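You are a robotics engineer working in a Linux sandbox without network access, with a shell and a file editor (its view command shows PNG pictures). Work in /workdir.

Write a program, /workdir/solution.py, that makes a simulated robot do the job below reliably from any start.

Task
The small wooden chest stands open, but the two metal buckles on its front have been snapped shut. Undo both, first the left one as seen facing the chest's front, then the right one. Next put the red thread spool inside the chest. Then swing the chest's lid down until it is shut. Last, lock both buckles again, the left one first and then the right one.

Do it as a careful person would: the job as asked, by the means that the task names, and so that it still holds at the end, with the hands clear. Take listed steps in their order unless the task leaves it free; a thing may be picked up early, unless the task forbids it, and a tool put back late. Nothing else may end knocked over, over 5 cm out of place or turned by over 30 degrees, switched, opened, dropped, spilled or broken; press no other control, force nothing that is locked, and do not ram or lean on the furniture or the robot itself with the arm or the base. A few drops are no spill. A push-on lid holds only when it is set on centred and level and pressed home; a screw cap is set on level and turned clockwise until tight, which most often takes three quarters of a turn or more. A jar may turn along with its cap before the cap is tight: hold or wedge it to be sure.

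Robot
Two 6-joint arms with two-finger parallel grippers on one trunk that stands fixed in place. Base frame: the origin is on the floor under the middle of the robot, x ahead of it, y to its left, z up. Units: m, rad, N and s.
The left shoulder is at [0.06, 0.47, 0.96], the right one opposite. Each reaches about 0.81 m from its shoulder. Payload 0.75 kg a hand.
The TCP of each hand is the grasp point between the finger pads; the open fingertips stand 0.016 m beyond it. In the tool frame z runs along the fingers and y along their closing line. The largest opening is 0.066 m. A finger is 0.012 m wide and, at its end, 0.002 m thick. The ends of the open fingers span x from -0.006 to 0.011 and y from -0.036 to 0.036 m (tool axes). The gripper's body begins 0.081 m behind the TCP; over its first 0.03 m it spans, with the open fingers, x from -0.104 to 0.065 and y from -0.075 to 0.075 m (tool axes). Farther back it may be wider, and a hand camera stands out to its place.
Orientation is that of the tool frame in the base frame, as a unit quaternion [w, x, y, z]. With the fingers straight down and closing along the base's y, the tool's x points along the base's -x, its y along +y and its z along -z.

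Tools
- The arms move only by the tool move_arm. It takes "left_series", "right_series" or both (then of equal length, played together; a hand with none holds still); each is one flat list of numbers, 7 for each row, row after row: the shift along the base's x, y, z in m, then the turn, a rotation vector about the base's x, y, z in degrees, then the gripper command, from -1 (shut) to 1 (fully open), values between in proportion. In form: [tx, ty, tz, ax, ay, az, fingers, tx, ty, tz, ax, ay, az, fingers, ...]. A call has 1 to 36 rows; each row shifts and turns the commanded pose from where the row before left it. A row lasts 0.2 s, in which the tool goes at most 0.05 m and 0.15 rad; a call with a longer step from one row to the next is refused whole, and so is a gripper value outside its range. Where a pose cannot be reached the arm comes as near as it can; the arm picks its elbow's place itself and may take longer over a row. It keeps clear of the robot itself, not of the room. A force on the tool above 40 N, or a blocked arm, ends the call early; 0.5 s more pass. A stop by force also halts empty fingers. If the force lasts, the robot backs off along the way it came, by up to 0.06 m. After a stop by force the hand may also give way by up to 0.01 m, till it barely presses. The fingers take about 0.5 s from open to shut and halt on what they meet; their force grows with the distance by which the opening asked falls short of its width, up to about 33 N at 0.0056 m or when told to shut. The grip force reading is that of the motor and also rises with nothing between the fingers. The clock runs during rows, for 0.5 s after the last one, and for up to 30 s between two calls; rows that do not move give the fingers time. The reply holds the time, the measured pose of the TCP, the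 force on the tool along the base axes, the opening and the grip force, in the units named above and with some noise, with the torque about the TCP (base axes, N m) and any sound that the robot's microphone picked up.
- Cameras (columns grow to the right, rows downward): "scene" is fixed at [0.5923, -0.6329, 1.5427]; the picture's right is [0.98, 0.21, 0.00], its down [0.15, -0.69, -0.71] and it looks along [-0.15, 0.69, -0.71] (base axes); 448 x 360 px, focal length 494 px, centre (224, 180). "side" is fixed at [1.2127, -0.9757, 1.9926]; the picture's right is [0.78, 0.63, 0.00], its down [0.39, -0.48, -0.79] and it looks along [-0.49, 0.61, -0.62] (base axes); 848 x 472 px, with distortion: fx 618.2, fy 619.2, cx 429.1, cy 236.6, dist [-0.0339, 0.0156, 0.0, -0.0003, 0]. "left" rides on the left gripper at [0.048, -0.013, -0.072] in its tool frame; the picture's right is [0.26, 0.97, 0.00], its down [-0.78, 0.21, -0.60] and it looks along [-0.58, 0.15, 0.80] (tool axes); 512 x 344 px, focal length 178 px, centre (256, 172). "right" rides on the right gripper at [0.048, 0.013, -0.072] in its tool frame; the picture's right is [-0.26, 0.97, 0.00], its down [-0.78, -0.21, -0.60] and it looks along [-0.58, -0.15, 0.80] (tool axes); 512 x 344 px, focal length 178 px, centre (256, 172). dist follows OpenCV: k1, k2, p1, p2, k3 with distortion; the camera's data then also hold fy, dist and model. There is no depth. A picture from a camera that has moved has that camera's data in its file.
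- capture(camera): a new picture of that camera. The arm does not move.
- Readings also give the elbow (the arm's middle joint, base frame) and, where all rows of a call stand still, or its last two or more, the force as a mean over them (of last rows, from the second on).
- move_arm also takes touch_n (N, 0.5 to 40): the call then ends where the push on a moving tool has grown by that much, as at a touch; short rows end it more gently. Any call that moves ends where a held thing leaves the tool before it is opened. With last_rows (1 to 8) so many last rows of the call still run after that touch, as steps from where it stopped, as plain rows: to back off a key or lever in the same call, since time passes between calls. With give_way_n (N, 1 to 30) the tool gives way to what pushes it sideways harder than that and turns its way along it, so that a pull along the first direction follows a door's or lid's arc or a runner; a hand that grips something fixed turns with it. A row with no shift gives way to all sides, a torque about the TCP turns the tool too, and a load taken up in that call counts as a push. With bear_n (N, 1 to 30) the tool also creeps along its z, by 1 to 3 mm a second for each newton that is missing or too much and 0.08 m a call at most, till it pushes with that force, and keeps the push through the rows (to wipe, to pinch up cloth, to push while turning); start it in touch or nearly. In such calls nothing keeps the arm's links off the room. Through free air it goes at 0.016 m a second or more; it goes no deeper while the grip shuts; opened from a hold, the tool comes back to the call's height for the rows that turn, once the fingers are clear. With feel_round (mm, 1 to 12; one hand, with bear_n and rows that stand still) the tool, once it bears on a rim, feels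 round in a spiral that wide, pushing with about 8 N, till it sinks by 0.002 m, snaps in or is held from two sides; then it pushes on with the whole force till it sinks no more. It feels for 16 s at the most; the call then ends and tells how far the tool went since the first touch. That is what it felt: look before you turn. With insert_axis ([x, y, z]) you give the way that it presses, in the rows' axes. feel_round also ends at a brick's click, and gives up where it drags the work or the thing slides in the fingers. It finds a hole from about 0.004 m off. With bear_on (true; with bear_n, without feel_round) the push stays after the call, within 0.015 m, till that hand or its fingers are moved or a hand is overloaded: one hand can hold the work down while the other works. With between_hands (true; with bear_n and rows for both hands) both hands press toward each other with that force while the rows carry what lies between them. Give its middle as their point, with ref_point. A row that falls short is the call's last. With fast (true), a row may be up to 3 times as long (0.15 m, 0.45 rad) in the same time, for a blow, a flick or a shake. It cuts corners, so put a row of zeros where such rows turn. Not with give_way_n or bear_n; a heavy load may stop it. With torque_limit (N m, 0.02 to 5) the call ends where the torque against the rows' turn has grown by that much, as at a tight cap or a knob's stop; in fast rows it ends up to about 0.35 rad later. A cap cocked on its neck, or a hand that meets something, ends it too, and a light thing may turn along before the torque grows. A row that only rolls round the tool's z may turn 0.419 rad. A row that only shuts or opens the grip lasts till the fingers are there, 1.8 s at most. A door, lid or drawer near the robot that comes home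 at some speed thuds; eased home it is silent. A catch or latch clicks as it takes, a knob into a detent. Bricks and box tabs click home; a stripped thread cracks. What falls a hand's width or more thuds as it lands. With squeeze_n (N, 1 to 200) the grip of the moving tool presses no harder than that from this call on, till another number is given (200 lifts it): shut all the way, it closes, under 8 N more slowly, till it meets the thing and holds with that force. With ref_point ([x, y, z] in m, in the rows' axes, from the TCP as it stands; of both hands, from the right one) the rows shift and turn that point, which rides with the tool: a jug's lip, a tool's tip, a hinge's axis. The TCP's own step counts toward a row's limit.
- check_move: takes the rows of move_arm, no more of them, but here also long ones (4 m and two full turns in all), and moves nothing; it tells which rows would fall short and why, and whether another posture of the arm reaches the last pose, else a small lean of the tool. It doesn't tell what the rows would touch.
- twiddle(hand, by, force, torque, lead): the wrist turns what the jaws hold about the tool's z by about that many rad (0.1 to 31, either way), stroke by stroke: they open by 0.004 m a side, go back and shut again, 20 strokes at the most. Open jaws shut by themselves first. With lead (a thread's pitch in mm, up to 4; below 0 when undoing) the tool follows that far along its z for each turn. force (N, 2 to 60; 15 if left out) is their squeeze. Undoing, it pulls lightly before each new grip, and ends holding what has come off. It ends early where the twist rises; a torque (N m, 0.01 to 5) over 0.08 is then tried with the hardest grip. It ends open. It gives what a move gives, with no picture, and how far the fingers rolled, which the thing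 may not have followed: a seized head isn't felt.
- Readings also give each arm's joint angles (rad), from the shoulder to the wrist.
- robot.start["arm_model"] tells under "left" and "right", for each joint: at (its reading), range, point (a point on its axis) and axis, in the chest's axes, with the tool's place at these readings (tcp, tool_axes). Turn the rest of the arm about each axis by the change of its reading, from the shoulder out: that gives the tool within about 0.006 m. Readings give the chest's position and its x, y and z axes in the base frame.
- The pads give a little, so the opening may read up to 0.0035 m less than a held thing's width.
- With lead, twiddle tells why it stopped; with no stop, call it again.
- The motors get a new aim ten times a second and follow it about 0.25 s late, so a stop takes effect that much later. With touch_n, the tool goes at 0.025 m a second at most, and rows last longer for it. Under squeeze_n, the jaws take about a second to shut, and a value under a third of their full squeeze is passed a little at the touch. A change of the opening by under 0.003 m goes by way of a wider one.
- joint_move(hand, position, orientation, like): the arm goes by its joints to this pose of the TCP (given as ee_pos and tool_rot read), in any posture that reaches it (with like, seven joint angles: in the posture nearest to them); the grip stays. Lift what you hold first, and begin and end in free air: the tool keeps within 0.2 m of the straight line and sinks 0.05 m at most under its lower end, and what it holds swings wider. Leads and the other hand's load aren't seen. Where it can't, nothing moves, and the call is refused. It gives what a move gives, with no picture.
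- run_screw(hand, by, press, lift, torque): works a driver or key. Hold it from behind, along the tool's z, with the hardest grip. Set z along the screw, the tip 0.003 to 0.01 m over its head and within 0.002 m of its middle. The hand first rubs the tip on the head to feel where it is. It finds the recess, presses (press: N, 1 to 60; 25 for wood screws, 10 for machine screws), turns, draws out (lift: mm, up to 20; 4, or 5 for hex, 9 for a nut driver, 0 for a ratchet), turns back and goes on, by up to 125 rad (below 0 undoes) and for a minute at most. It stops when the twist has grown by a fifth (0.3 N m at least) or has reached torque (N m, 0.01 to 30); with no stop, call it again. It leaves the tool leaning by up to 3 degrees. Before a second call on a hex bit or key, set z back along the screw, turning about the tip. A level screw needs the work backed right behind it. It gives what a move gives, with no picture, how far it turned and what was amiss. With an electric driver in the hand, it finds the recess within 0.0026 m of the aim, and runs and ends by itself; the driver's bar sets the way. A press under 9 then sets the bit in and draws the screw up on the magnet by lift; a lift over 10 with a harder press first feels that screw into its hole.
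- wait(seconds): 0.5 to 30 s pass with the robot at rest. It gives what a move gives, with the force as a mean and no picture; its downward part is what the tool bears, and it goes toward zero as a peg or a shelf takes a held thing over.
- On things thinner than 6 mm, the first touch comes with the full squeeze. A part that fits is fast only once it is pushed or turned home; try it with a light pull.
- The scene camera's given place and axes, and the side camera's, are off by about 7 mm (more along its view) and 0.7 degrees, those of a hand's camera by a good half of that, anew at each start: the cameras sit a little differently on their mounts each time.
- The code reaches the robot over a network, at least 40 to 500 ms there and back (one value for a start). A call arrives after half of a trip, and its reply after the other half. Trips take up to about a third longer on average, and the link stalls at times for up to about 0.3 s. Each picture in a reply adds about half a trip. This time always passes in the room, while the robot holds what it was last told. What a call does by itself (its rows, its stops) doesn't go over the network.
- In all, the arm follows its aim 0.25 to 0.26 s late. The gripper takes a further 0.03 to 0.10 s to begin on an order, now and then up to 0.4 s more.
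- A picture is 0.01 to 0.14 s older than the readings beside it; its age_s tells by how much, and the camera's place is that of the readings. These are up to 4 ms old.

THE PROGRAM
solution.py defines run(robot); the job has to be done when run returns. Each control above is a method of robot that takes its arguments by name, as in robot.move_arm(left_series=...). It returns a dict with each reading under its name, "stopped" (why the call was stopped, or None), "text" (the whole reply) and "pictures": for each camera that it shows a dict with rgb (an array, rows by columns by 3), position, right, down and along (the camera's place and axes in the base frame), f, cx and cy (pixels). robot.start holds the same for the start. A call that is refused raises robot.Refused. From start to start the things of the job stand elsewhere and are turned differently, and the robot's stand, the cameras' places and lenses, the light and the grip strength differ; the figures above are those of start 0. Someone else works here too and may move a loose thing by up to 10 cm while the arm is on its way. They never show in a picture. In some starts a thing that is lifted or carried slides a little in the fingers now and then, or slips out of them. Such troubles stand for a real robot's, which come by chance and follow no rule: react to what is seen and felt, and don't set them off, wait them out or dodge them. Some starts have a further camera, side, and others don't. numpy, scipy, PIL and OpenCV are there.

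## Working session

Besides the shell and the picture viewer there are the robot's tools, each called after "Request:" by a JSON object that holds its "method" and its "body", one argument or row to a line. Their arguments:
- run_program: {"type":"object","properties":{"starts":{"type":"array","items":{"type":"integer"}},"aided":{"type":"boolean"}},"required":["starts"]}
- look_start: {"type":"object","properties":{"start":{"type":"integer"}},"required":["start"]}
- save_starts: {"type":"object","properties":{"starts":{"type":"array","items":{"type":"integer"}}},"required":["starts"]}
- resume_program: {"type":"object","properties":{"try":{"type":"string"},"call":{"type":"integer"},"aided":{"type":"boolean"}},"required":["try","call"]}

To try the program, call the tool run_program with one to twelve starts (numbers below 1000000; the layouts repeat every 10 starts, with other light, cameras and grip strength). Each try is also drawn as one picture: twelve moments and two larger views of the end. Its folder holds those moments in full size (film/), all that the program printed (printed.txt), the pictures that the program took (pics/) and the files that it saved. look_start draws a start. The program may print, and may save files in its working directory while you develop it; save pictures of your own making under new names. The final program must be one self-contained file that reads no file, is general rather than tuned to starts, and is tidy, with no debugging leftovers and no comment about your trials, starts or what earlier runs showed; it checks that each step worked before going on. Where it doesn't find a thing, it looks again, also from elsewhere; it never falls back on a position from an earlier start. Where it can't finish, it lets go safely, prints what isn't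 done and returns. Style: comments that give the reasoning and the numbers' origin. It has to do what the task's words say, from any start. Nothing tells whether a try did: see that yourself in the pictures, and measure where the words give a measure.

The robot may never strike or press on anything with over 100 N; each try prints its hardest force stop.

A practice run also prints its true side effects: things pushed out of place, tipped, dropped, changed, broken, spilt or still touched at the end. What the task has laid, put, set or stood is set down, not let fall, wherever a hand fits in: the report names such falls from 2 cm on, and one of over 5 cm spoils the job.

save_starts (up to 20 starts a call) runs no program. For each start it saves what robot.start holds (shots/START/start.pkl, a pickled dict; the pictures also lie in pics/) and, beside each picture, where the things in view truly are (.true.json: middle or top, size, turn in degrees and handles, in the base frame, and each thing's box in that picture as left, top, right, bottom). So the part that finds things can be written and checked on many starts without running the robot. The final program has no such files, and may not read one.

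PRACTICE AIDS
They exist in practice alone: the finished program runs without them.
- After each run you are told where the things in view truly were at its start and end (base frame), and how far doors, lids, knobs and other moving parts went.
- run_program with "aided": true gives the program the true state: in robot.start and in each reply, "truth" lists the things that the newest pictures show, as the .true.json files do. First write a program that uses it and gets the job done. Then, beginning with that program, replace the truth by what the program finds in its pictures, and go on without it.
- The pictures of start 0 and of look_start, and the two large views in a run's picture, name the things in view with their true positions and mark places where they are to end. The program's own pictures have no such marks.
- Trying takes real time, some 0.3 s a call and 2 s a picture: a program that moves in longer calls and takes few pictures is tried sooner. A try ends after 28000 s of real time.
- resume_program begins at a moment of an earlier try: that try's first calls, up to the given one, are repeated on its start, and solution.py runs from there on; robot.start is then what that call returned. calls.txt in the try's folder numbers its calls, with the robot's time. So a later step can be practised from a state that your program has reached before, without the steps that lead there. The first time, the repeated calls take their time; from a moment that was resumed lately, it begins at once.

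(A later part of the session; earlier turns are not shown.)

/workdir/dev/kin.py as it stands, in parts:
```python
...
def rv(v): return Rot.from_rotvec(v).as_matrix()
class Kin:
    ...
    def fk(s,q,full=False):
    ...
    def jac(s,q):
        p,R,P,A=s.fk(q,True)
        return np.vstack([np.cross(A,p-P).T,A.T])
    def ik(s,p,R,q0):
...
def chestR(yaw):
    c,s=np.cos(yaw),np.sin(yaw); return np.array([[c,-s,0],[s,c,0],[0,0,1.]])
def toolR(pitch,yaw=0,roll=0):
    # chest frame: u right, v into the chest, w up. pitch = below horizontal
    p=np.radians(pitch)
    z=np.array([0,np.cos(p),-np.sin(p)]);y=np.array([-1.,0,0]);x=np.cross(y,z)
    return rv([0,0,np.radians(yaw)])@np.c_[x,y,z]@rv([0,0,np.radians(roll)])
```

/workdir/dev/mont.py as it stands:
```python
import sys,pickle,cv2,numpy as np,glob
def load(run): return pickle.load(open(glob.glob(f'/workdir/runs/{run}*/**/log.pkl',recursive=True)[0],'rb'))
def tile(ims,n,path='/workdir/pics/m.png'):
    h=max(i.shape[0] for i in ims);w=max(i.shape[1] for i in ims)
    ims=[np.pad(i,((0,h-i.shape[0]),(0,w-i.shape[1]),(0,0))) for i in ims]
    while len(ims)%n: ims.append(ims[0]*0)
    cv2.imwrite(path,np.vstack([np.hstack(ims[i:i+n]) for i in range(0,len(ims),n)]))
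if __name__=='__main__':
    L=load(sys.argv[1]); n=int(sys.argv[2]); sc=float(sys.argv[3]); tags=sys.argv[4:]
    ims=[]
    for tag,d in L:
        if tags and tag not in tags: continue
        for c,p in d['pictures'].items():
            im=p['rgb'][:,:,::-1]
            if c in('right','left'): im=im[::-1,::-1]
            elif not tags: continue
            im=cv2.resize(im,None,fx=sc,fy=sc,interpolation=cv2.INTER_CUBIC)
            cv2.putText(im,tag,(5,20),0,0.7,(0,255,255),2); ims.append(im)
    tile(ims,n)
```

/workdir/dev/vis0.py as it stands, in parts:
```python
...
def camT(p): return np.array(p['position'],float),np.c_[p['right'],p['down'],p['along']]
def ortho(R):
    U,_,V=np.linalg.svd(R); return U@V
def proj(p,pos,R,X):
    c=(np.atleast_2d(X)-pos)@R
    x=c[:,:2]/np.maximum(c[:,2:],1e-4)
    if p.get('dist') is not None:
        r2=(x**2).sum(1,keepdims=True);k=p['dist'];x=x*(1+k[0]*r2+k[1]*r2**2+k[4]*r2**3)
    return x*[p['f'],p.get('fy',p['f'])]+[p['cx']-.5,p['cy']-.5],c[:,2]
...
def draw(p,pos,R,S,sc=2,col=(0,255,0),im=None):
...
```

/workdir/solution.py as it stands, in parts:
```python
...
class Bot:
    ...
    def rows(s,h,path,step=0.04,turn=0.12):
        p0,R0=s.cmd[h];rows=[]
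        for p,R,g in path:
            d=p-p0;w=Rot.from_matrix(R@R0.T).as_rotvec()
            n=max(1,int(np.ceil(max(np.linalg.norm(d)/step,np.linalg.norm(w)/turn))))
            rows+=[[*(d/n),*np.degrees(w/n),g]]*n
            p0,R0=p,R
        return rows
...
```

```bash
cd /workdir/dev && cat > arm1.py <<'EOF'
import pickle
np.set_printoptions(precision=4,suppress=True,linewidth=160)
def quatR(q): return Rot.from_quat([q[1],q[2],q[3],q[0]]).as_matrix()
def rvec(R): return Rot.from_matrix(R).as_rotvec()
LOG=[]
def dump(): pickle.dump(LOG,open('log.pkl','wb'))
def truth(rep):
    t=rep.get('truth')
    if isinstance(t,dict): t=t['things']
    return {x['name']:x for x in t}
class Arm:
    def __init__(s,robot,hand):
        s.r=robot;s.h=hand;s.K=Kin(robot.start['arm_model'][hand],robot.start['chest position'])
        s.lo=np.array([-3,2,0,-4,-6,-4])*1e-3; s.hi=np.array([3,44,22,3,6,4])*1e-3
        s.read(robot.start); s.cmd=(s.p,s.R); s.grip=1.; s.off=(s.lo+s.hi)/2; s.qc=s.q
    def read(s,rep):
        s.last=rep;s.p=np.array(rep[s.h+'_ee_pos']);s.q=np.array(rep[s.h+'_joint angles'])[s.K.idx]
        s.R=s.K.fk(s.q)[1];s.gap=rep[s.h+'_finger_gap'];s.F=np.array(rep[s.h+'_wrist_force'])
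        s.R=quatR(rep[s.h+'_tool_rot'])
        for _ in range(2):
            J=s.K.jac(s.q)[:3]; s.q=s.q+J.T@np.linalg.solve(J@J.T+0.003*np.eye(3),s.p-s.K.fk(s.q)[0])
    def jump(s,p,R,like=None):
        q=Rot.from_matrix(R).as_quat()
        kw={} if like is None else {'like':[float(x) for x in np.insert(like,2,0)]}
        s.read(s.r.joint_move(hand=s.h,position=[float(x) for x in p],orientation=[float(x) for x in (q[3],*q[:3])],**kw)); s.cmd=(p,R); s.qc=s.K.ik(p,R,s.q)[0]
    def path(s,way,step=0.03,turn=0.1,learn=True,hold=0,**kw):
        p0,R0=s.p,s.R;q=s.q;rows=[];cmd=s.cmd;off=s.off.copy();run=np.zeros(6);qc=s.qc
        for p,R,g in way:
            d=p-p0;w=rvec(R@R0.T)
            n=max(1,int(np.ceil(max(np.linalg.norm(d)/step,np.linalg.norm(w)/turn))))
            for i in range(1,n+1):
                qn,e=s.K.ik(p0+d*i/n,rv(w*i/n)@R0,q)
                if e>1e-3: raise RuntimeError(f'unreachable {p} {e}')
                dq=qn-q;q=qn
                run=np.where(dq*run>=0,run+dq,dq)
                off=np.where(run>0.0015,s.lo,np.where(run<-0.0015,s.hi,off))
                qc=q-off
                c=s.K.fk(qc);dd=c[0]-cmd[0];ww=rvec(c[1]@cmd[1].T)
                m=max(1,int(np.ceil(max(np.linalg.norm(dd)/0.049,np.linalg.norm(ww)/0.148))))
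                rows+=[[*(dd/m),*np.degrees(ww/m),g]]*m;cmd=c
            p0,R0=p,R
        rows+=[[0,0,0,0,0,0,g]]*hold
        for i in range(0,len(rows),36):
            s.read(s.r.move_arm(**{s.h+'_series':[float(x) for r in rows[i:i+36] for x in r]},**kw))
            if s.last['stopped']: break
        s.cmd=cmd;s.grip=g;s.off=off;s.qc=qc
        s.err=s.p-p
        if s.last['stopped']:
            print('STOP',s.last['stopped']); s.cmd=(s.p,s.R); s.qc=s.q
        elif learn:
            seen=s.q-qc
            up=run>0.006;dn=run<-0.006
            d=np.where(up,seen-s.lo,np.where(dn,seen-s.hi,0))
            s.lo=s.lo+d*np.where(up,0.5,0.15);s.hi=s.hi+d*np.where(dn,0.5,0.15)
        return s.last
    def go(s,p,R,g=None,**kw):
        return s.path([(p,R,s.grip if g is None else g)],**kw)
    def snap(s,tag,cam=None):
        cam=cam or s.h
        c=s.r.capture(camera=cam); d=dict(s.last); d['pictures']=c['pictures']; d['truth']=c.get('truth'); d['hand']=s.h; LOG.append((tag,d)); return c['pictures'][cam]
EOF
cat > e3.py <<'EOF'
def run(robot):
  try:
    a=Arm(robot,'right'); T=truth(robot.start)
    C=chestR(np.radians(T['wooden chest']['yaw'])); o=np.r_[T['wooden chest']['centre'][:2],0.76]
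    W=lambda *a:o+C@np.array(a)
    a.jump(W(0.1,-0.2,0.25),C@toolR(65))
    def go(tag,pos,pitch,yaw=0,g=None,roll=0):
        try: r=a.go(W(*pos),C@toolR(pitch,yaw,roll),g)
        except RuntimeError as e: print(tag,e); return
        print(tag,r['time_s'],'err',(C.T@a.err*1000).round(1),a.F,a.gap,(a.lo*1000).round(),(a.hi*1000).round())
        if tag: a.snap(tag)
    go('',(0.33,-0.15,0.2),70)
    for g in (1,0.5,0,-0.5,-1): go(f'f{g}',(0.36,-0.10,0.08),80,-30,g)
    go('v0',(0.3,-0.15,0.16),60,25,1)
    go('v1',(0.24,-0.14,0.10),60,25)
    go('v2',(0.2,-0.105,0.08),60,20)
    go('v3',(0.166,-0.115,0.08),60,0)
    go('v4',(0.12,-0.12,0.11),60,0)
    go('v5',(0.166,-0.13,0.16),60,0)
    go('v6',(0.12,-0.08,0.21),55,0)
    go('v7',(0.1,-0.2,0.25),65,0)
    go('v8',(0.0,-0.25,0.25),70,0)
    go('v9',(0.0,-0.27,0.15),65,0)
    go('v10',(0.0,-0.15,0.34),65,0)
    go('v11',(-0.12,-0.07,0.22),55,0)
    go('v12',(-0.166,-0.14,0.16),60,0)
    go('v13',(-0.166,-0.115,0.08),60,0)
    go('v14',(-0.12,-0.12,0.11),60,0)
    go('v15',(-0.2,-0.125,0.09),60,-15)
    go('v16',(-0.2,-0.2,0.2),65,-15)
    a.snap('sc','scene');a.snap('sd','side')
  finally: dump()
EOF
cat kin.py arm1.py e3.py > ../solution.py
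```

```text
(no output)
```

Request:
{"method": "run_program", "body": {
  "starts": [0],
  "aided": true
}}

```text
start 0: the program ran to its end; ended at 39 s after 37 calls; force stops 0; side effects: none; picture: runs/005_start0/film.png
truly, at the start (base frame, m): left chest buckle middle [0.382, 0.023, 0.842], turned to 170.0 degrees (shut 170.0, open 0.0); right chest buckle middle [0.617, -0.212, 0.842], turned to 170.0 degrees (shut 170.0, open 0.0); thread spool middle [0.439, -0.073, 0.781], turned -19.0 degrees; wooden chest middle [0.565, -0.029, 0.833], turned -45.0 degrees; chest lid middle [0.65, 0.056, 0.992], turned to 95.0 degrees (shut 0.0, open 95.0); sponge middle [0.46, 0.544, 1.029]; water jug middle [0.346, 0.714, 1.085], turned 155.0 degrees; top right pine drawer middle [0.525, 0.592, 0.872], slid to 0.0 (shut 0.0, open 0.3); left lid strap middle [0.52, 0.154, 1.039], turned to 88.0 degrees (shut 0.0, open -100.0); kettle switch middle [0.227, 0.881, 1.051], turned to 0.0 degrees (shut 0.0, open 14.0); left chest handle middle [0.391, 0.109, 0.845], turned to -0.2 degrees (shut -50.0, open 78.0); spray bottle trigger middle [0.582, 0.8, 1.238], turned to -0.0 degrees (shut 0.0, open 20.0)
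truly, at the end (base frame, m): left chest buckle middle [0.382, 0.023, 0.842], turned to 170.0 degrees (shut 170.0, open 0.0); right chest buckle middle [0.617, -0.212, 0.842], turned to 170.0 degrees (shut 170.0, open 0.0); thread spool middle [0.439, -0.073, 0.781], turned -19.0 degrees; wooden chest middle [0.565, -0.029, 0.833], turned -45.0 degrees; chest lid middle [0.65, 0.056, 0.992], turned to 95.0 degrees (shut 0.0, open 95.0); left chest handle middle [0.391, 0.109, 0.845], turned to -0.2 degrees (shut -50.0, open 78.0); sponge middle [0.46, 0.544, 1.029]; water jug middle [0.346, 0.714, 1.085], turned 155.0 degrees; left lid strap middle [0.52, 0.154, 1.039], turned to 88.0 degrees (shut 0.0, open -100.0); notions box middle [0.548, -0.01, 0.793], turned -45.0 degrees; top right pine drawer middle [0.525, 0.592, 0.872], slid to 0.0 (shut 0.0, open 0.3); notions box lid middle [0.641, -0.104, 0.863], turned -45.0 degrees; notions box middle [0.641, -0.104, 0.845], turned -45.0 degrees; notions box lid middle [0.641, -0.104, 0.811], turned -45.0 degrees; kettle switch middle [0.227, 0.881, 1.051], turned to 0.0 degrees (shut 0.0, open 14.0); spray bottle trigger middle [0.582, 0.8, 1.238], turned to -0.0 degrees (shut 0.0, open 20.0)
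truly, parts that move: left chest buckle turns from 170 (shut) to 0 (open) degrees: 170 at the start, 170 to 170 on the way, 170 at the end; right chest buckle turns from 170 (shut) to 0 (open) degrees: 170 at the start, 170 to 170 on the way, 170 at the end; chest lid turns from 0 (shut) to 95 (open) degrees: 95 at the start, 95 to 95 on the way, 95 at the end; top right pine drawer slides from 0 (shut) to 300 (open) mm: 0 at the start, 0 to 0 on the way, 0 at the end; left lid strap turns from 0 (shut) to -100 (open) degrees: 88 at the start, 88 to 88 on the way, 88 at the end; kettle switch turns from 0 (shut) to 14 (open) degrees: 0 at the start, 0 to 0 on the way, 0 at the end; left chest handle turns from -50 (shut) to 78 (open) degrees: -0.2 at the start, -0.2 to -0.2 on the way, -0.2 at the end; spray bottle trigger turns from 0 (shut) to 20 (open) degrees: -0 at the start, -0 to -0 on the way, -0 at the end
 unreachable [ 0.6923 -0.3684  0.96  ] 0.01131141556268659
f1 unreachable [ 0.7488 -0.3543  0.84  ] 0.018002089484098528
f0.5 unreachable [ 0.7488 -0.3543  0.84  ] 0.018002089484098528
f0 unreachable [ 0.7488 -0.3543  0.84  ] 0.018002089484098528
f-0.5 unreachable [ 0.7488 -0.3543  0.84  ] 0.018002089484098528
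f-1 unreachable [ 0.7488 -0.3543  0.84  ] 0.018002089484098528
v0 5.6 err [1.7 0.2 0.8] [-32.4  -1.5  -4.4] 0.0659 [-3.  3. -1. -6. -6. -4.] [ 3. 44. 18.  2.  6.  6.]
v1 7.4 err [-0.1 -0.5 -3.4] [28.6  3.1 -2.7] 0.0659 [-3.  4.  0. -7. -6. -4.] [ 3. 47. 18.  2.  4.  3.]
v2 9.0 err [-1.6 -3.  -5.5] [-8.1 -3.2  3.4] 0.0659 [-3.  6.  3. -7. -6. -4.] [ 3. 47. 19. -0.  7.  3.]
v3 11.0 err [0.  2.1 2. ] [21.4  6.9 -4.6] 0.0659 [-3.  7. -1. -6. -5. -9.] [ 3. 48. 18.  5.  9.  1.]
v4 12.7 err [0.2 1.3 2.2] [19.8  7.8 -3.4] 0.0659 [ -3.   6.  -0.  -5.  -6. -12.] [ 3. 46. 18.  8.  5.  0.]
v5 14.5 err [-0.7  0.6  1.5] [-3.5 -0.7 -9. ] 0.0659 [ -3.   6.  -0.  -5.  -8. -11.] [ 3. 45. 19.  8.  4.  2.]
v6 16.2 err [-0.  -0.7 -0.7] [-19.5  -9.5  -4.7] 0.0659 [-3.  5.  1. -6. -9. -9.] [ 3. 45. 21.  5.  4.  3.]
v7 18.5 err [ 0.5 -0.6  4. ] [15.1  7.8  1.1] 0.0659 [-3.  4. -0. -6. -8. -5.] [ 2. 41. 21.  4.  4.  4.]
v8 20.6 err [ 0.7 -0.7  4.2] [12.5  8.9  1.8] 0.0659 [-3.  2.  0. -7. -8. -4.] [ 2. 36. 21.  2.  4.  4.]
v9 22.7 err [-0.7 -0.3  1.1] [2.1 2.5 6.9] 0.0659 [-3.  1. -0. -7. -7. -4.] [ 3. 35. 21.  2.  7.  5.]
v10 25.5 err [-0.6  0.2 -1.5] [-14.1 -12.4 -11.1] 0.0659 [ -3.   0.   1.  -7. -11.  -4.] [ 3. 35. 25.  3.  6.  5.]
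v11 28.2 err [-0.4 -0.1 -0.5] [-11.7 -15.6  -3.5] 0.0659 [ -3.   1.   1.  -6. -11.  -6.] [ 3. 35. 24.  5.  6.  4.]
v12 30.2 err [-0.2  0.7 -2.2] [ 9.8 17.3 -0.8] 0.0659 [ -2.   2.  -2.  -6. -10.  -3.] [ 3. 39. 23.  4.  9.  6.]
v13 32.0 err [-0.9  1.9  1.7] [ -7.4 -13.7   2.6] 0.0659 [-2.  3. -4. -7. -9.  2.] [ 4. 39. 19.  0. 11.  7.]
v14 33.6 err [-0.3 -1.8 -3.5] [10.3 15.  -5.9] 0.0659 [ -2.   3.  -0. -11. -11.   3.] [ 5. 41. 20. -1. 11. 12.]
v15 35.5 err [ 0.9 -0.2  0.1] [ -7.3 -17.    1.9] 0.0659 [-3.  3. -1. -9. -9. -4.] [ 5. 41. 18.  5. 12. 10.]
v16 37.8 err [-1.5 -1.1  1.1] [ 6.5 16.  -0.1] 0.0659 [-2.  3. -1. -7. -7. -4.] [ 5. 40. 18.  6. 12.  7.]
```

```bash
cd /workdir/dev; python3 mont.py 005 4 0.95
```

```text
(no output)
```

View /workdir/pics/m.png

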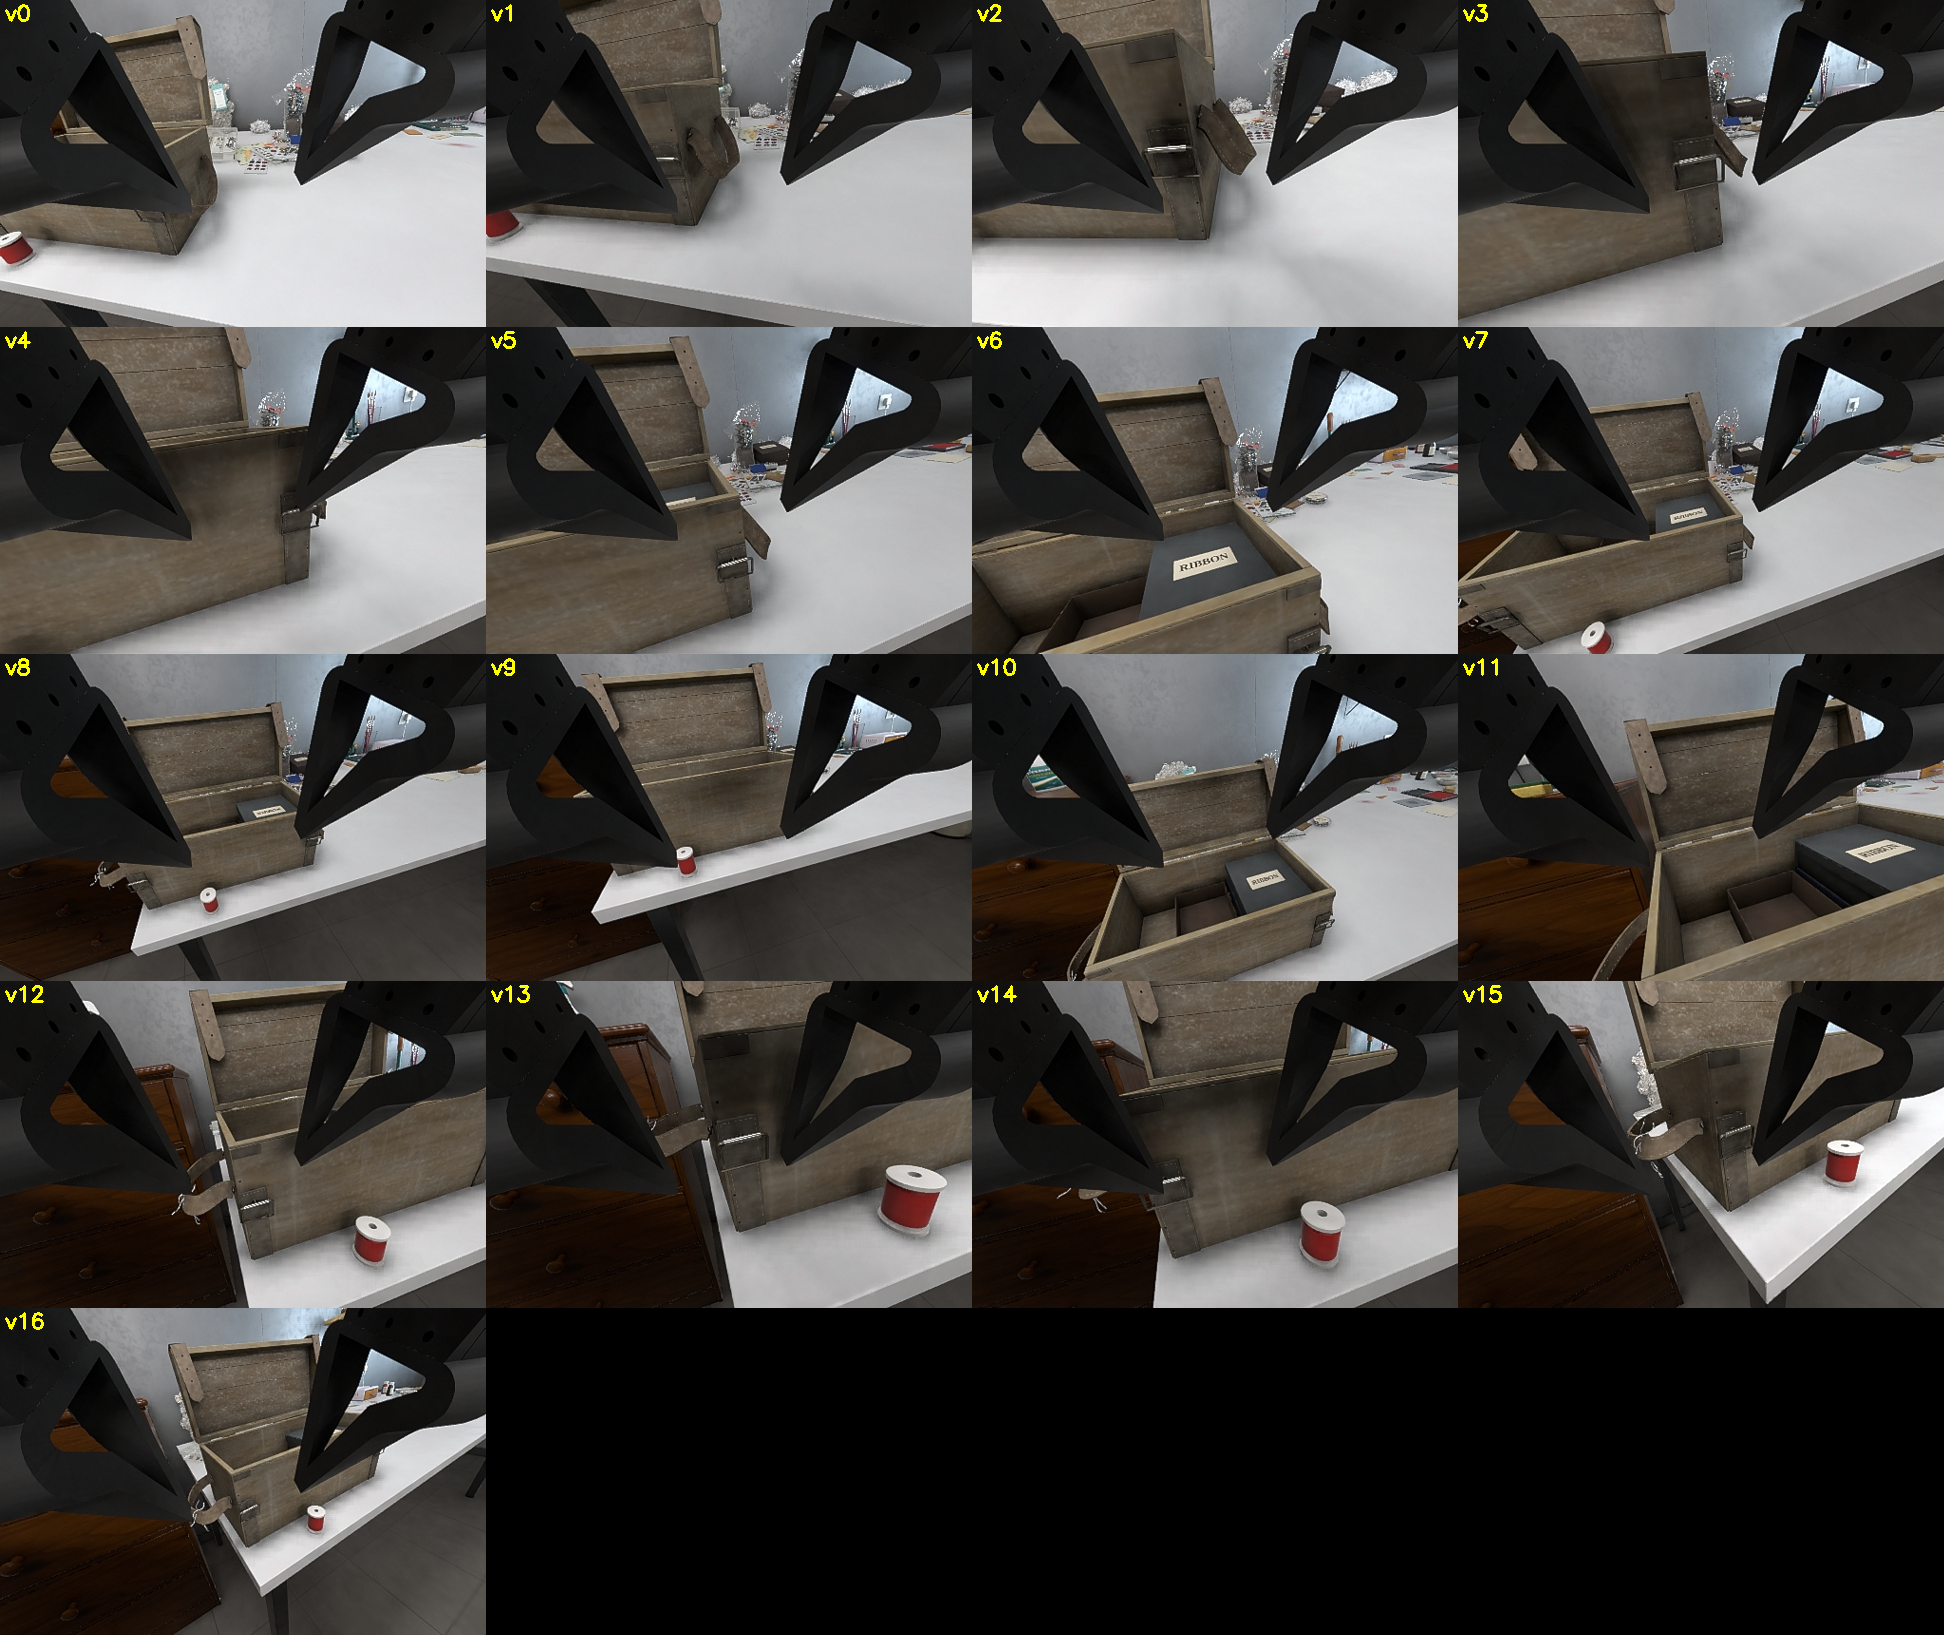

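```bash
cd /workdir/dev && cat > trk.py <<'EOF'
from vis0 import *
from scipy.optimize import least_squares
P0=dict(a=.180,b=.087,h=.147,t=.009,hl=.047,tl=.009,pv=.088,pw=.147,ang=95.,ub=.153,bt=.0015,al=.180,bl=.087,gap=0.)
def model(P,lid=None):
    a,b,h,t,hl,tl,ub,bt,al,bl=[P[k] for k in 'a b h t hl tl ub bt al bl'.split()]
    ang=P['ang'] if lid is None else lid
    E=[];Z=(0,0,0)
    def add(p,q,br=Z): E.append((p,q,br))
    add((-.15,-b,0),(.15,-b,0),(0,-1,-1))
    for s in(-1,1):
        add((s*.156,-b-bt,0),(s*.177,-b-bt,0),(0,-1,-1))
        add((s*a,-b,.102),(s*a,-b,h)); add((s*a,-b-bt/2,0),(s*a,-b-bt/2,.06))
        add((s*a,-b,0),(s*a,b,0),(s,0,-1)); add((s*a,b,0),(s*a,b,h))
        add((s*a,-b,h),(s*a,b,h)); add((s*(a-t),-b+t,h),(s*(a-t),b-t,h),(s,0,0))
        add((s*ub,-b-bt,.002),(s*ub,-b-bt,.06))
    add((-a,-b,h),(a,-b,h)); add((t-a,t-b,h),(a-t,t-b,h),(0,-1,0)); add((t-a,b-t,h),(a-t,b-t,h),(0,1,1))
    n=len(E); h2=h+P['gap']
    add((-.15,-bl,h2),(.15,-bl,h2)); add((-.15,tl-bl,h2),(.15,tl-bl,h2),(0,-1,0)); add((-.15,-bl,h+hl),(.15,-bl,h+hl))
    for s in(-1,1):
        add((s*al,0.01,h2),(s*al,bl,h2)); add((s*(al-tl),0.01,h2),(s*(al-tl),bl-tl,h2),(s,0,0)); add((s*al,-bl,h+hl),(s*al,bl,h+hl)); add((s*al,-bl,h2),(s*al,-bl,h+hl))
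    E=np.array(E,float); piv=np.array([0,P['pv'],P['pw']]); Rl=rv([-np.radians(ang),0,0])
    E[n:,:2]=(E[n:,:2]-piv)@Rl.T+piv; E[n:,2]=E[n:,2]@Rl.T
    I=np.eye(3);z=np.zeros(3);e=0.0008
    B=[(I,z,(-a,-b,0),(a,t-b,h)),(I,z,(-a,b-t,0),(a,b,h)),(I,z,(-a,-b,0),(t-a,b,h)),(I,z,(a-t,-b,0),(a,b,h)),(I,z,(-a,-b,0),(a,b,.02))]
    tl_=piv-Rl@piv
    B+=[(Rl,tl_,(-al,-bl,h2),(al,tl-bl,h+hl)),(Rl,tl_,(-al,-bl,h2),(tl-al,bl,h+hl)),(Rl,tl_,(al-tl,-bl,h2),(al,bl,h+hl)),(Rl,tl_,(-al,-bl,h+hl-.01),(al,bl,h+hl))]
    return E,[(R,tt,np.array(lo)+e,np.array(hi)-e) for R,tt,lo,hi in B]
def hidden(pos,X,B):
    out=np.zeros(len(X),bool)
    for R,t,lo,hi in B:
        o=(pos-t)@R;d=(X-pos)@R;d=np.where(np.abs(d)<1e-9,1e-9,d)
        t1=(lo-o)/d;t2=(hi-o)/d
        n=np.minimum(t1,t2).max(1);f=np.maximum(t1,t2).min(1)
        out|=(n<f)&(n<1)&(f>0)
    return out
def pieces(p,pos,R,E,B,mask,L=12):
    idx=[];S=[]
    for i,(A,Bq,br) in enumerate(E):
        s=np.linspace(0,1,200);X=A+s[:,None]*(Bq-A);x,z=proj(p,pos,R,X)
        H,W=mask.shape
        ok=(z>.02)&(x[:,0]>2)&(x[:,0]<W-3)&(x[:,1]>2)&(x[:,1]<H-3)
        xi=np.clip(np.round(x),0,[W-1,H-1]).astype(int); ok&=~mask[xi[:,1],xi[:,0]]; ok&=~hidden(pos,X,B)
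        k=0
        while k<199:
            if not ok[k]: k+=1;continue
            j=k
            while j<199 and ok[j+1] and np.linalg.norm(x[j]-x[k])<L: j+=1
            if np.linalg.norm(x[j]-x[k])>L*.5: idx.append(i);S.append((s[k],s[j]))
            k=j+1
    return np.array(idx),np.array(S)
def ends(E,idx,S):
    A=E[idx,0];D=E[idx,1]-A
    return A+S[:,:1]*D,A+S[:,1:]*D
def profiles(p,img,pos,R,E,idx,S,reach):
    A,B=ends(E,idx,S);xa=proj(p,pos,R,A)[0];xb=proj(p,pos,R,B)[0]
    d=xb-xa;n=np.c_[-d[:,1],d[:,0]]/np.linalg.norm(d,axis=1)[:,None];mid=(xa+xb)/2
    k=np.arange(-reach-1,reach+1.01,.5);s=np.linspace(0,1,12)
    G=xa[:,None,None]+s[None,:,None,None]*d[:,None,None]+k[None,None,:,None]*n[:,None,None]
    G=G.reshape(-1,len(k),2).astype(np.float32)
    v=cv2.remap(img,G[...,0],G[...,1],cv2.INTER_LINEAR,borderMode=cv2.BORDER_REPLICATE).reshape(len(idx),12,len(k),3).mean(1)
    g=(v[:,2:]-v[:,:-2]); m=cv2.blur(v.mean(2),(9,1))[:,1:-1]+15
    st=np.sqrt((g**2).mean(2))
    pol=np.sign(((proj(p,pos,R,(A+B)/2+E[idx,2]*1e-3)[0]-proj(p,pos,R,(A+B)/2)[0])*n).sum(1))
    st=np.where(g.mean(2)*pol[:,None]<0,0,st)
    return mid,n,k[1:-1],st,m
def peaks(k,st,m,N=4):
    pk=(st[:,1:-1]>st[:,:-2])&(st[:,1:-1]>=st[:,2:]); val=np.where(pk,(st/m)[:,1:-1],0)
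    o=np.argsort(-val,1)[:,:N];r=np.arange(len(st))[:,None]
    a,b,c=st[r,o],st[r,o+1],st[r,o+2]
    return k[o+1]+.25*(a-c)/np.minimum(a-2*b+c,-1e-6),val[r,o]
def moved(pos,R,x): return pos+x[:3],rv(x[3:])@R
def prep(p): return cv2.GaussianBlur(p['rgb'].astype(np.float32),(0,0),0.6)
def fit(p,pos,R,E,B,mask,sched=((12,6),(8,3),(4,1.5),(3,.8)),prior=(.01,.05)):
    img=prep(p);pos0,R0=pos,R;x=np.zeros(6);W0=np.diag(1/np.repeat(prior,3)**2)
    for reach,sig in sched:
        pos,R=moved(pos0,R0,x)
        idx,S=pieces(p,pos,R,E,B,mask)
        mid,n,k,st,m=profiles(p,img,pos,R,E,idx,S,reach);off,val=peaks(k,st,m)
        A,Bq=ends(E,idx,S)
        def f(x):
            ps,Rr=moved(pos0,R0,x);return (((proj(p,ps,Rr,A)[0]+proj(p,ps,Rr,Bq)[0])/2-mid)*n).sum(1)
        J=np.array([(f(x+np.eye(6)[i]*1e-5)-f(x))/1e-5 for i in range(6)]).T
        q=val**2/(val**2+.06**2)
        for it in range(8):
            r=off-f(x)[:,None];w=q*np.exp(-r**2/2/sig**2);j=w.argmax(1);ar=np.arange(len(j));w=w[ar,j];r=r[ar,j];r=np.where(w>1e-6,r,0)
            H=J.T@(J*w[:,None])/sig**2+W0
            x=x+np.linalg.solve(H,J.T@(w*r)/sig**2-W0@x)
    return (*moved(pos0,R0,x),dict(score=w.mean(),idx=idx,S=S,pt=mid+n*off[ar,j][:,None],n=n,w=w,r=r,cov=np.linalg.inv(H)))
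def coarse(p,pos,R,E,B,mask,rng=24):
    img=prep(p);idx,S=pieces(p,pos,R,E,B,mask,20)
    mid,n,k,st,m=profiles(p,img,pos,R,E,idx,S,rng+10);q=st/m;q=q**2/(q**2+.08**2);q=cv2.GaussianBlur(q,(0,0),4,sigmaY=0.01)
    A,Bq=ends(E,idx,S);X=(A+Bq)/2
    f=lambda x:(proj(p,*moved(pos,R,x),X)[0]*n).sum(1)
    J=np.array([(f(np.eye(6)[i]*1e-5)-f(np.zeros(6)))/1e-5 for i in range(6)]).T
    g=np.random.default_rng(0);sd=np.repeat([.007,.04],3);c=g.normal(size=(6000,6))*sd
    for it in range(6):
        o=np.clip(np.round((c@J.T-k[0])*2).astype(int),0,len(k)-1)
        sc=q[np.arange(len(idx)),o].mean(1)-0.002*((c/sd)**2).sum(1)
        top=c[np.argsort(-sc)[:100]];best=top[0]
        c=np.r_[top,np.repeat(top,30,0)+g.normal(size=(3000,6))*sd*.3*.7**it]
    return moved(pos,R,best)
EOF
cat > f1.py <<'EOF'
from mont import *
from trk import *
np.set_printoptions(precision=1,suppress=True,linewidth=180)
L=[(t,d) for t,d in load('005')+load('003') if 'right' in d['pictures']]
mx=np.max([d['pictures']['right']['rgb'].max(2) for t,d in L],0)
mask=cv2.dilate(cv2.morphologyEx((mx<95).astype('uint8'),cv2.MORPH_OPEN,np.ones((5,5))),np.ones((7,7)))>0
C=chestR(np.radians(-45));o=np.array([0.565,-0.029,0.76])
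E,B=model(P0);ims=[];out=[]
for t,d in L:
    p=d['pictures']['right'];pos,R=camT(p);R=ortho(R);pos,R=C.T@(pos-o),C.T@R
    ps,Rr=coarse(p,pos,R,E,B,mask)
    ps,Rr,I=fit(p,ps,Rr,E,B,mask,((6,3),(4,1.5),(3,.8)))
    print(t,round(I['score'],2),len(I['w']),(ps-pos)*1000,np.degrees(Rot.from_matrix(Rr@R.T).as_rotvec()),np.sqrt(np.diag(I['cov']))[:3]*1000)
    A,Bq=ends(E,I['idx'],I['S']);im=draw(p,ps,Rr,np.stack([A,Bq],1),1)[::-1,::-1].copy();cv2.putText(im,t,(5,20),0,0.7,(0,255,255),2);ims.append(im)
    out.append((t,d,ps,Rr,pos,R))
tile(ims[:16],4);pickle.dump((out,mask),open('f1.pkl','wb'))
EOF
time python3 f1.py
```

```text
v0 0.63 78 [-3.  -9.3  4.3] [ 0.8 -1.3 -1.8] [0.8 0.8 1.3]
v1 0.67 64 [-1.9 -6.7  3. ] [ 1.1 -1.4 -1.2] [1.1 0.9 1.4]
v2 0.7 77 [-3.9 -7.   2.8] [ 1.4 -1.3 -1.4] [0.4 0.8 1.4]
v3 0.87 49 [-3.6 -3.7  5.9] [ 0.9 -1.  -0.7] [0.9 1.8 2.3]
v4 0.74 64 [ -6.3 -10.4   0.2] [ 4.1 -1.2 -0.9] [0.9 1.1 1.1]
v5 0.79 67 [-4.8 -5.8  4.6] [ 1.9 -1.1 -0.9] [0.9 0.3 0.4]
v6 0.76 90 [-9.6 -5.7  9.4] [ 1.3 -0.8 -1.2] [1.1 0.3 1.1]
v7 0.79 116 [-11.5  -4.6   6.1] [ 1.9 -1.5 -1.4] [1.8 0.5 0.7]
v8 0.78 79 [-5.4 -4.4  4.3] [ 2.5 -0.3 -0.2] [2.8 0.6 1.1]
v9 0.78 78 [-5.6 -4.  -0.7] [ 3.1 -0.3 -0.1] [2.7 0.7 0.8]
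v10 0.75 122 [-2.3 -4.2  6.1] [ 2.4 -0.  -0.5] [2.1 0.5 0.8]
v11 0.7 112 [-5.1 -4.2 11.1] [1.5 0.8 0.1] [0.8 0.3 1.4]
v12 0.75 111 [-7.4 -4.9  5.1] [2.5 1.3 0.5] [0.5 0.4 0.4]
v13 0.79 76 [-9.1 -4.1  4.6] [2.3 1.2 0.3] [0.3 1.5 2. ]
v14 0.7 95 [-8.3 -0.7  6.8] [1.3 1.  0.2] [0.5 0.4 0.3]
v15 0.71 74 [-9.6 -5.1  5.1] [2.1 1.8 1. ] [0.4 0.7 0.9]
v16 0.81 93 [-9.  -5.8  5.8] [2.3 1.4 0.7] [0.8 0.7 0.9]
a 0.82 102 [-1.7 -4.9  6.8] [2.5 1.  0.1] [1.8 0.6 1. ]
in 0.66 126 [-4.5 -2.7 11.9] [ 5.2  0.5 -0.8] [0.8 0.3 0.5]
a2 0.83 99 [-2.8 -5.2  6.7] [2.5 1.  0.1] [2.1 0.8 1.2]
b 0.79 102 [-7.6 -5.3  4.7] [2.5 1.3 0.4] [0.7 0.6 0.7]
c 0.78 96 [-7.7 -5.4  3. ] [2.9 1.3 0.4] [0.5 0.6 0.4]
d 0.73 76 [-7.6 -2.   6. ] [1.7 1.4 0.3] [0.7 2.6 3.2]
d2 0.65 70 [-8.1 -9.3  2. ] [2.1 2.4 2. ] [0.8 1.7 5.1]
e 0.85 87 [-6.1 -4.2  3.9] [2.6 0.8 0.1] [1.2 0.5 0.5]
f 0.82 96 [-4.6 -4.1  3.8] [ 2.6 -0.2 -0.2] [1.2 0.3 0.4]
g 0.82 69 [-4.6 -6.1  3.4] [ 1.9 -1.3 -0.9] [1.5 0.5 0.8]
h 0.82 58 [-1.5  1.2 10.3] [-1.1 -0.6 -0.2] [1.  1.9 2.2]
i 0.64 58 [-3.3 -7.6  2.2] [ 1.4 -1.3 -1.4] [0.7 1.  1.4]
j 0.65 69 [-2.5 -9.   1.8] [ 0.4 -1.6 -1.9] [0.5 0.5 0.4]
real	0m10.251s
user	0m13.356s
sys	0m0.386s
```

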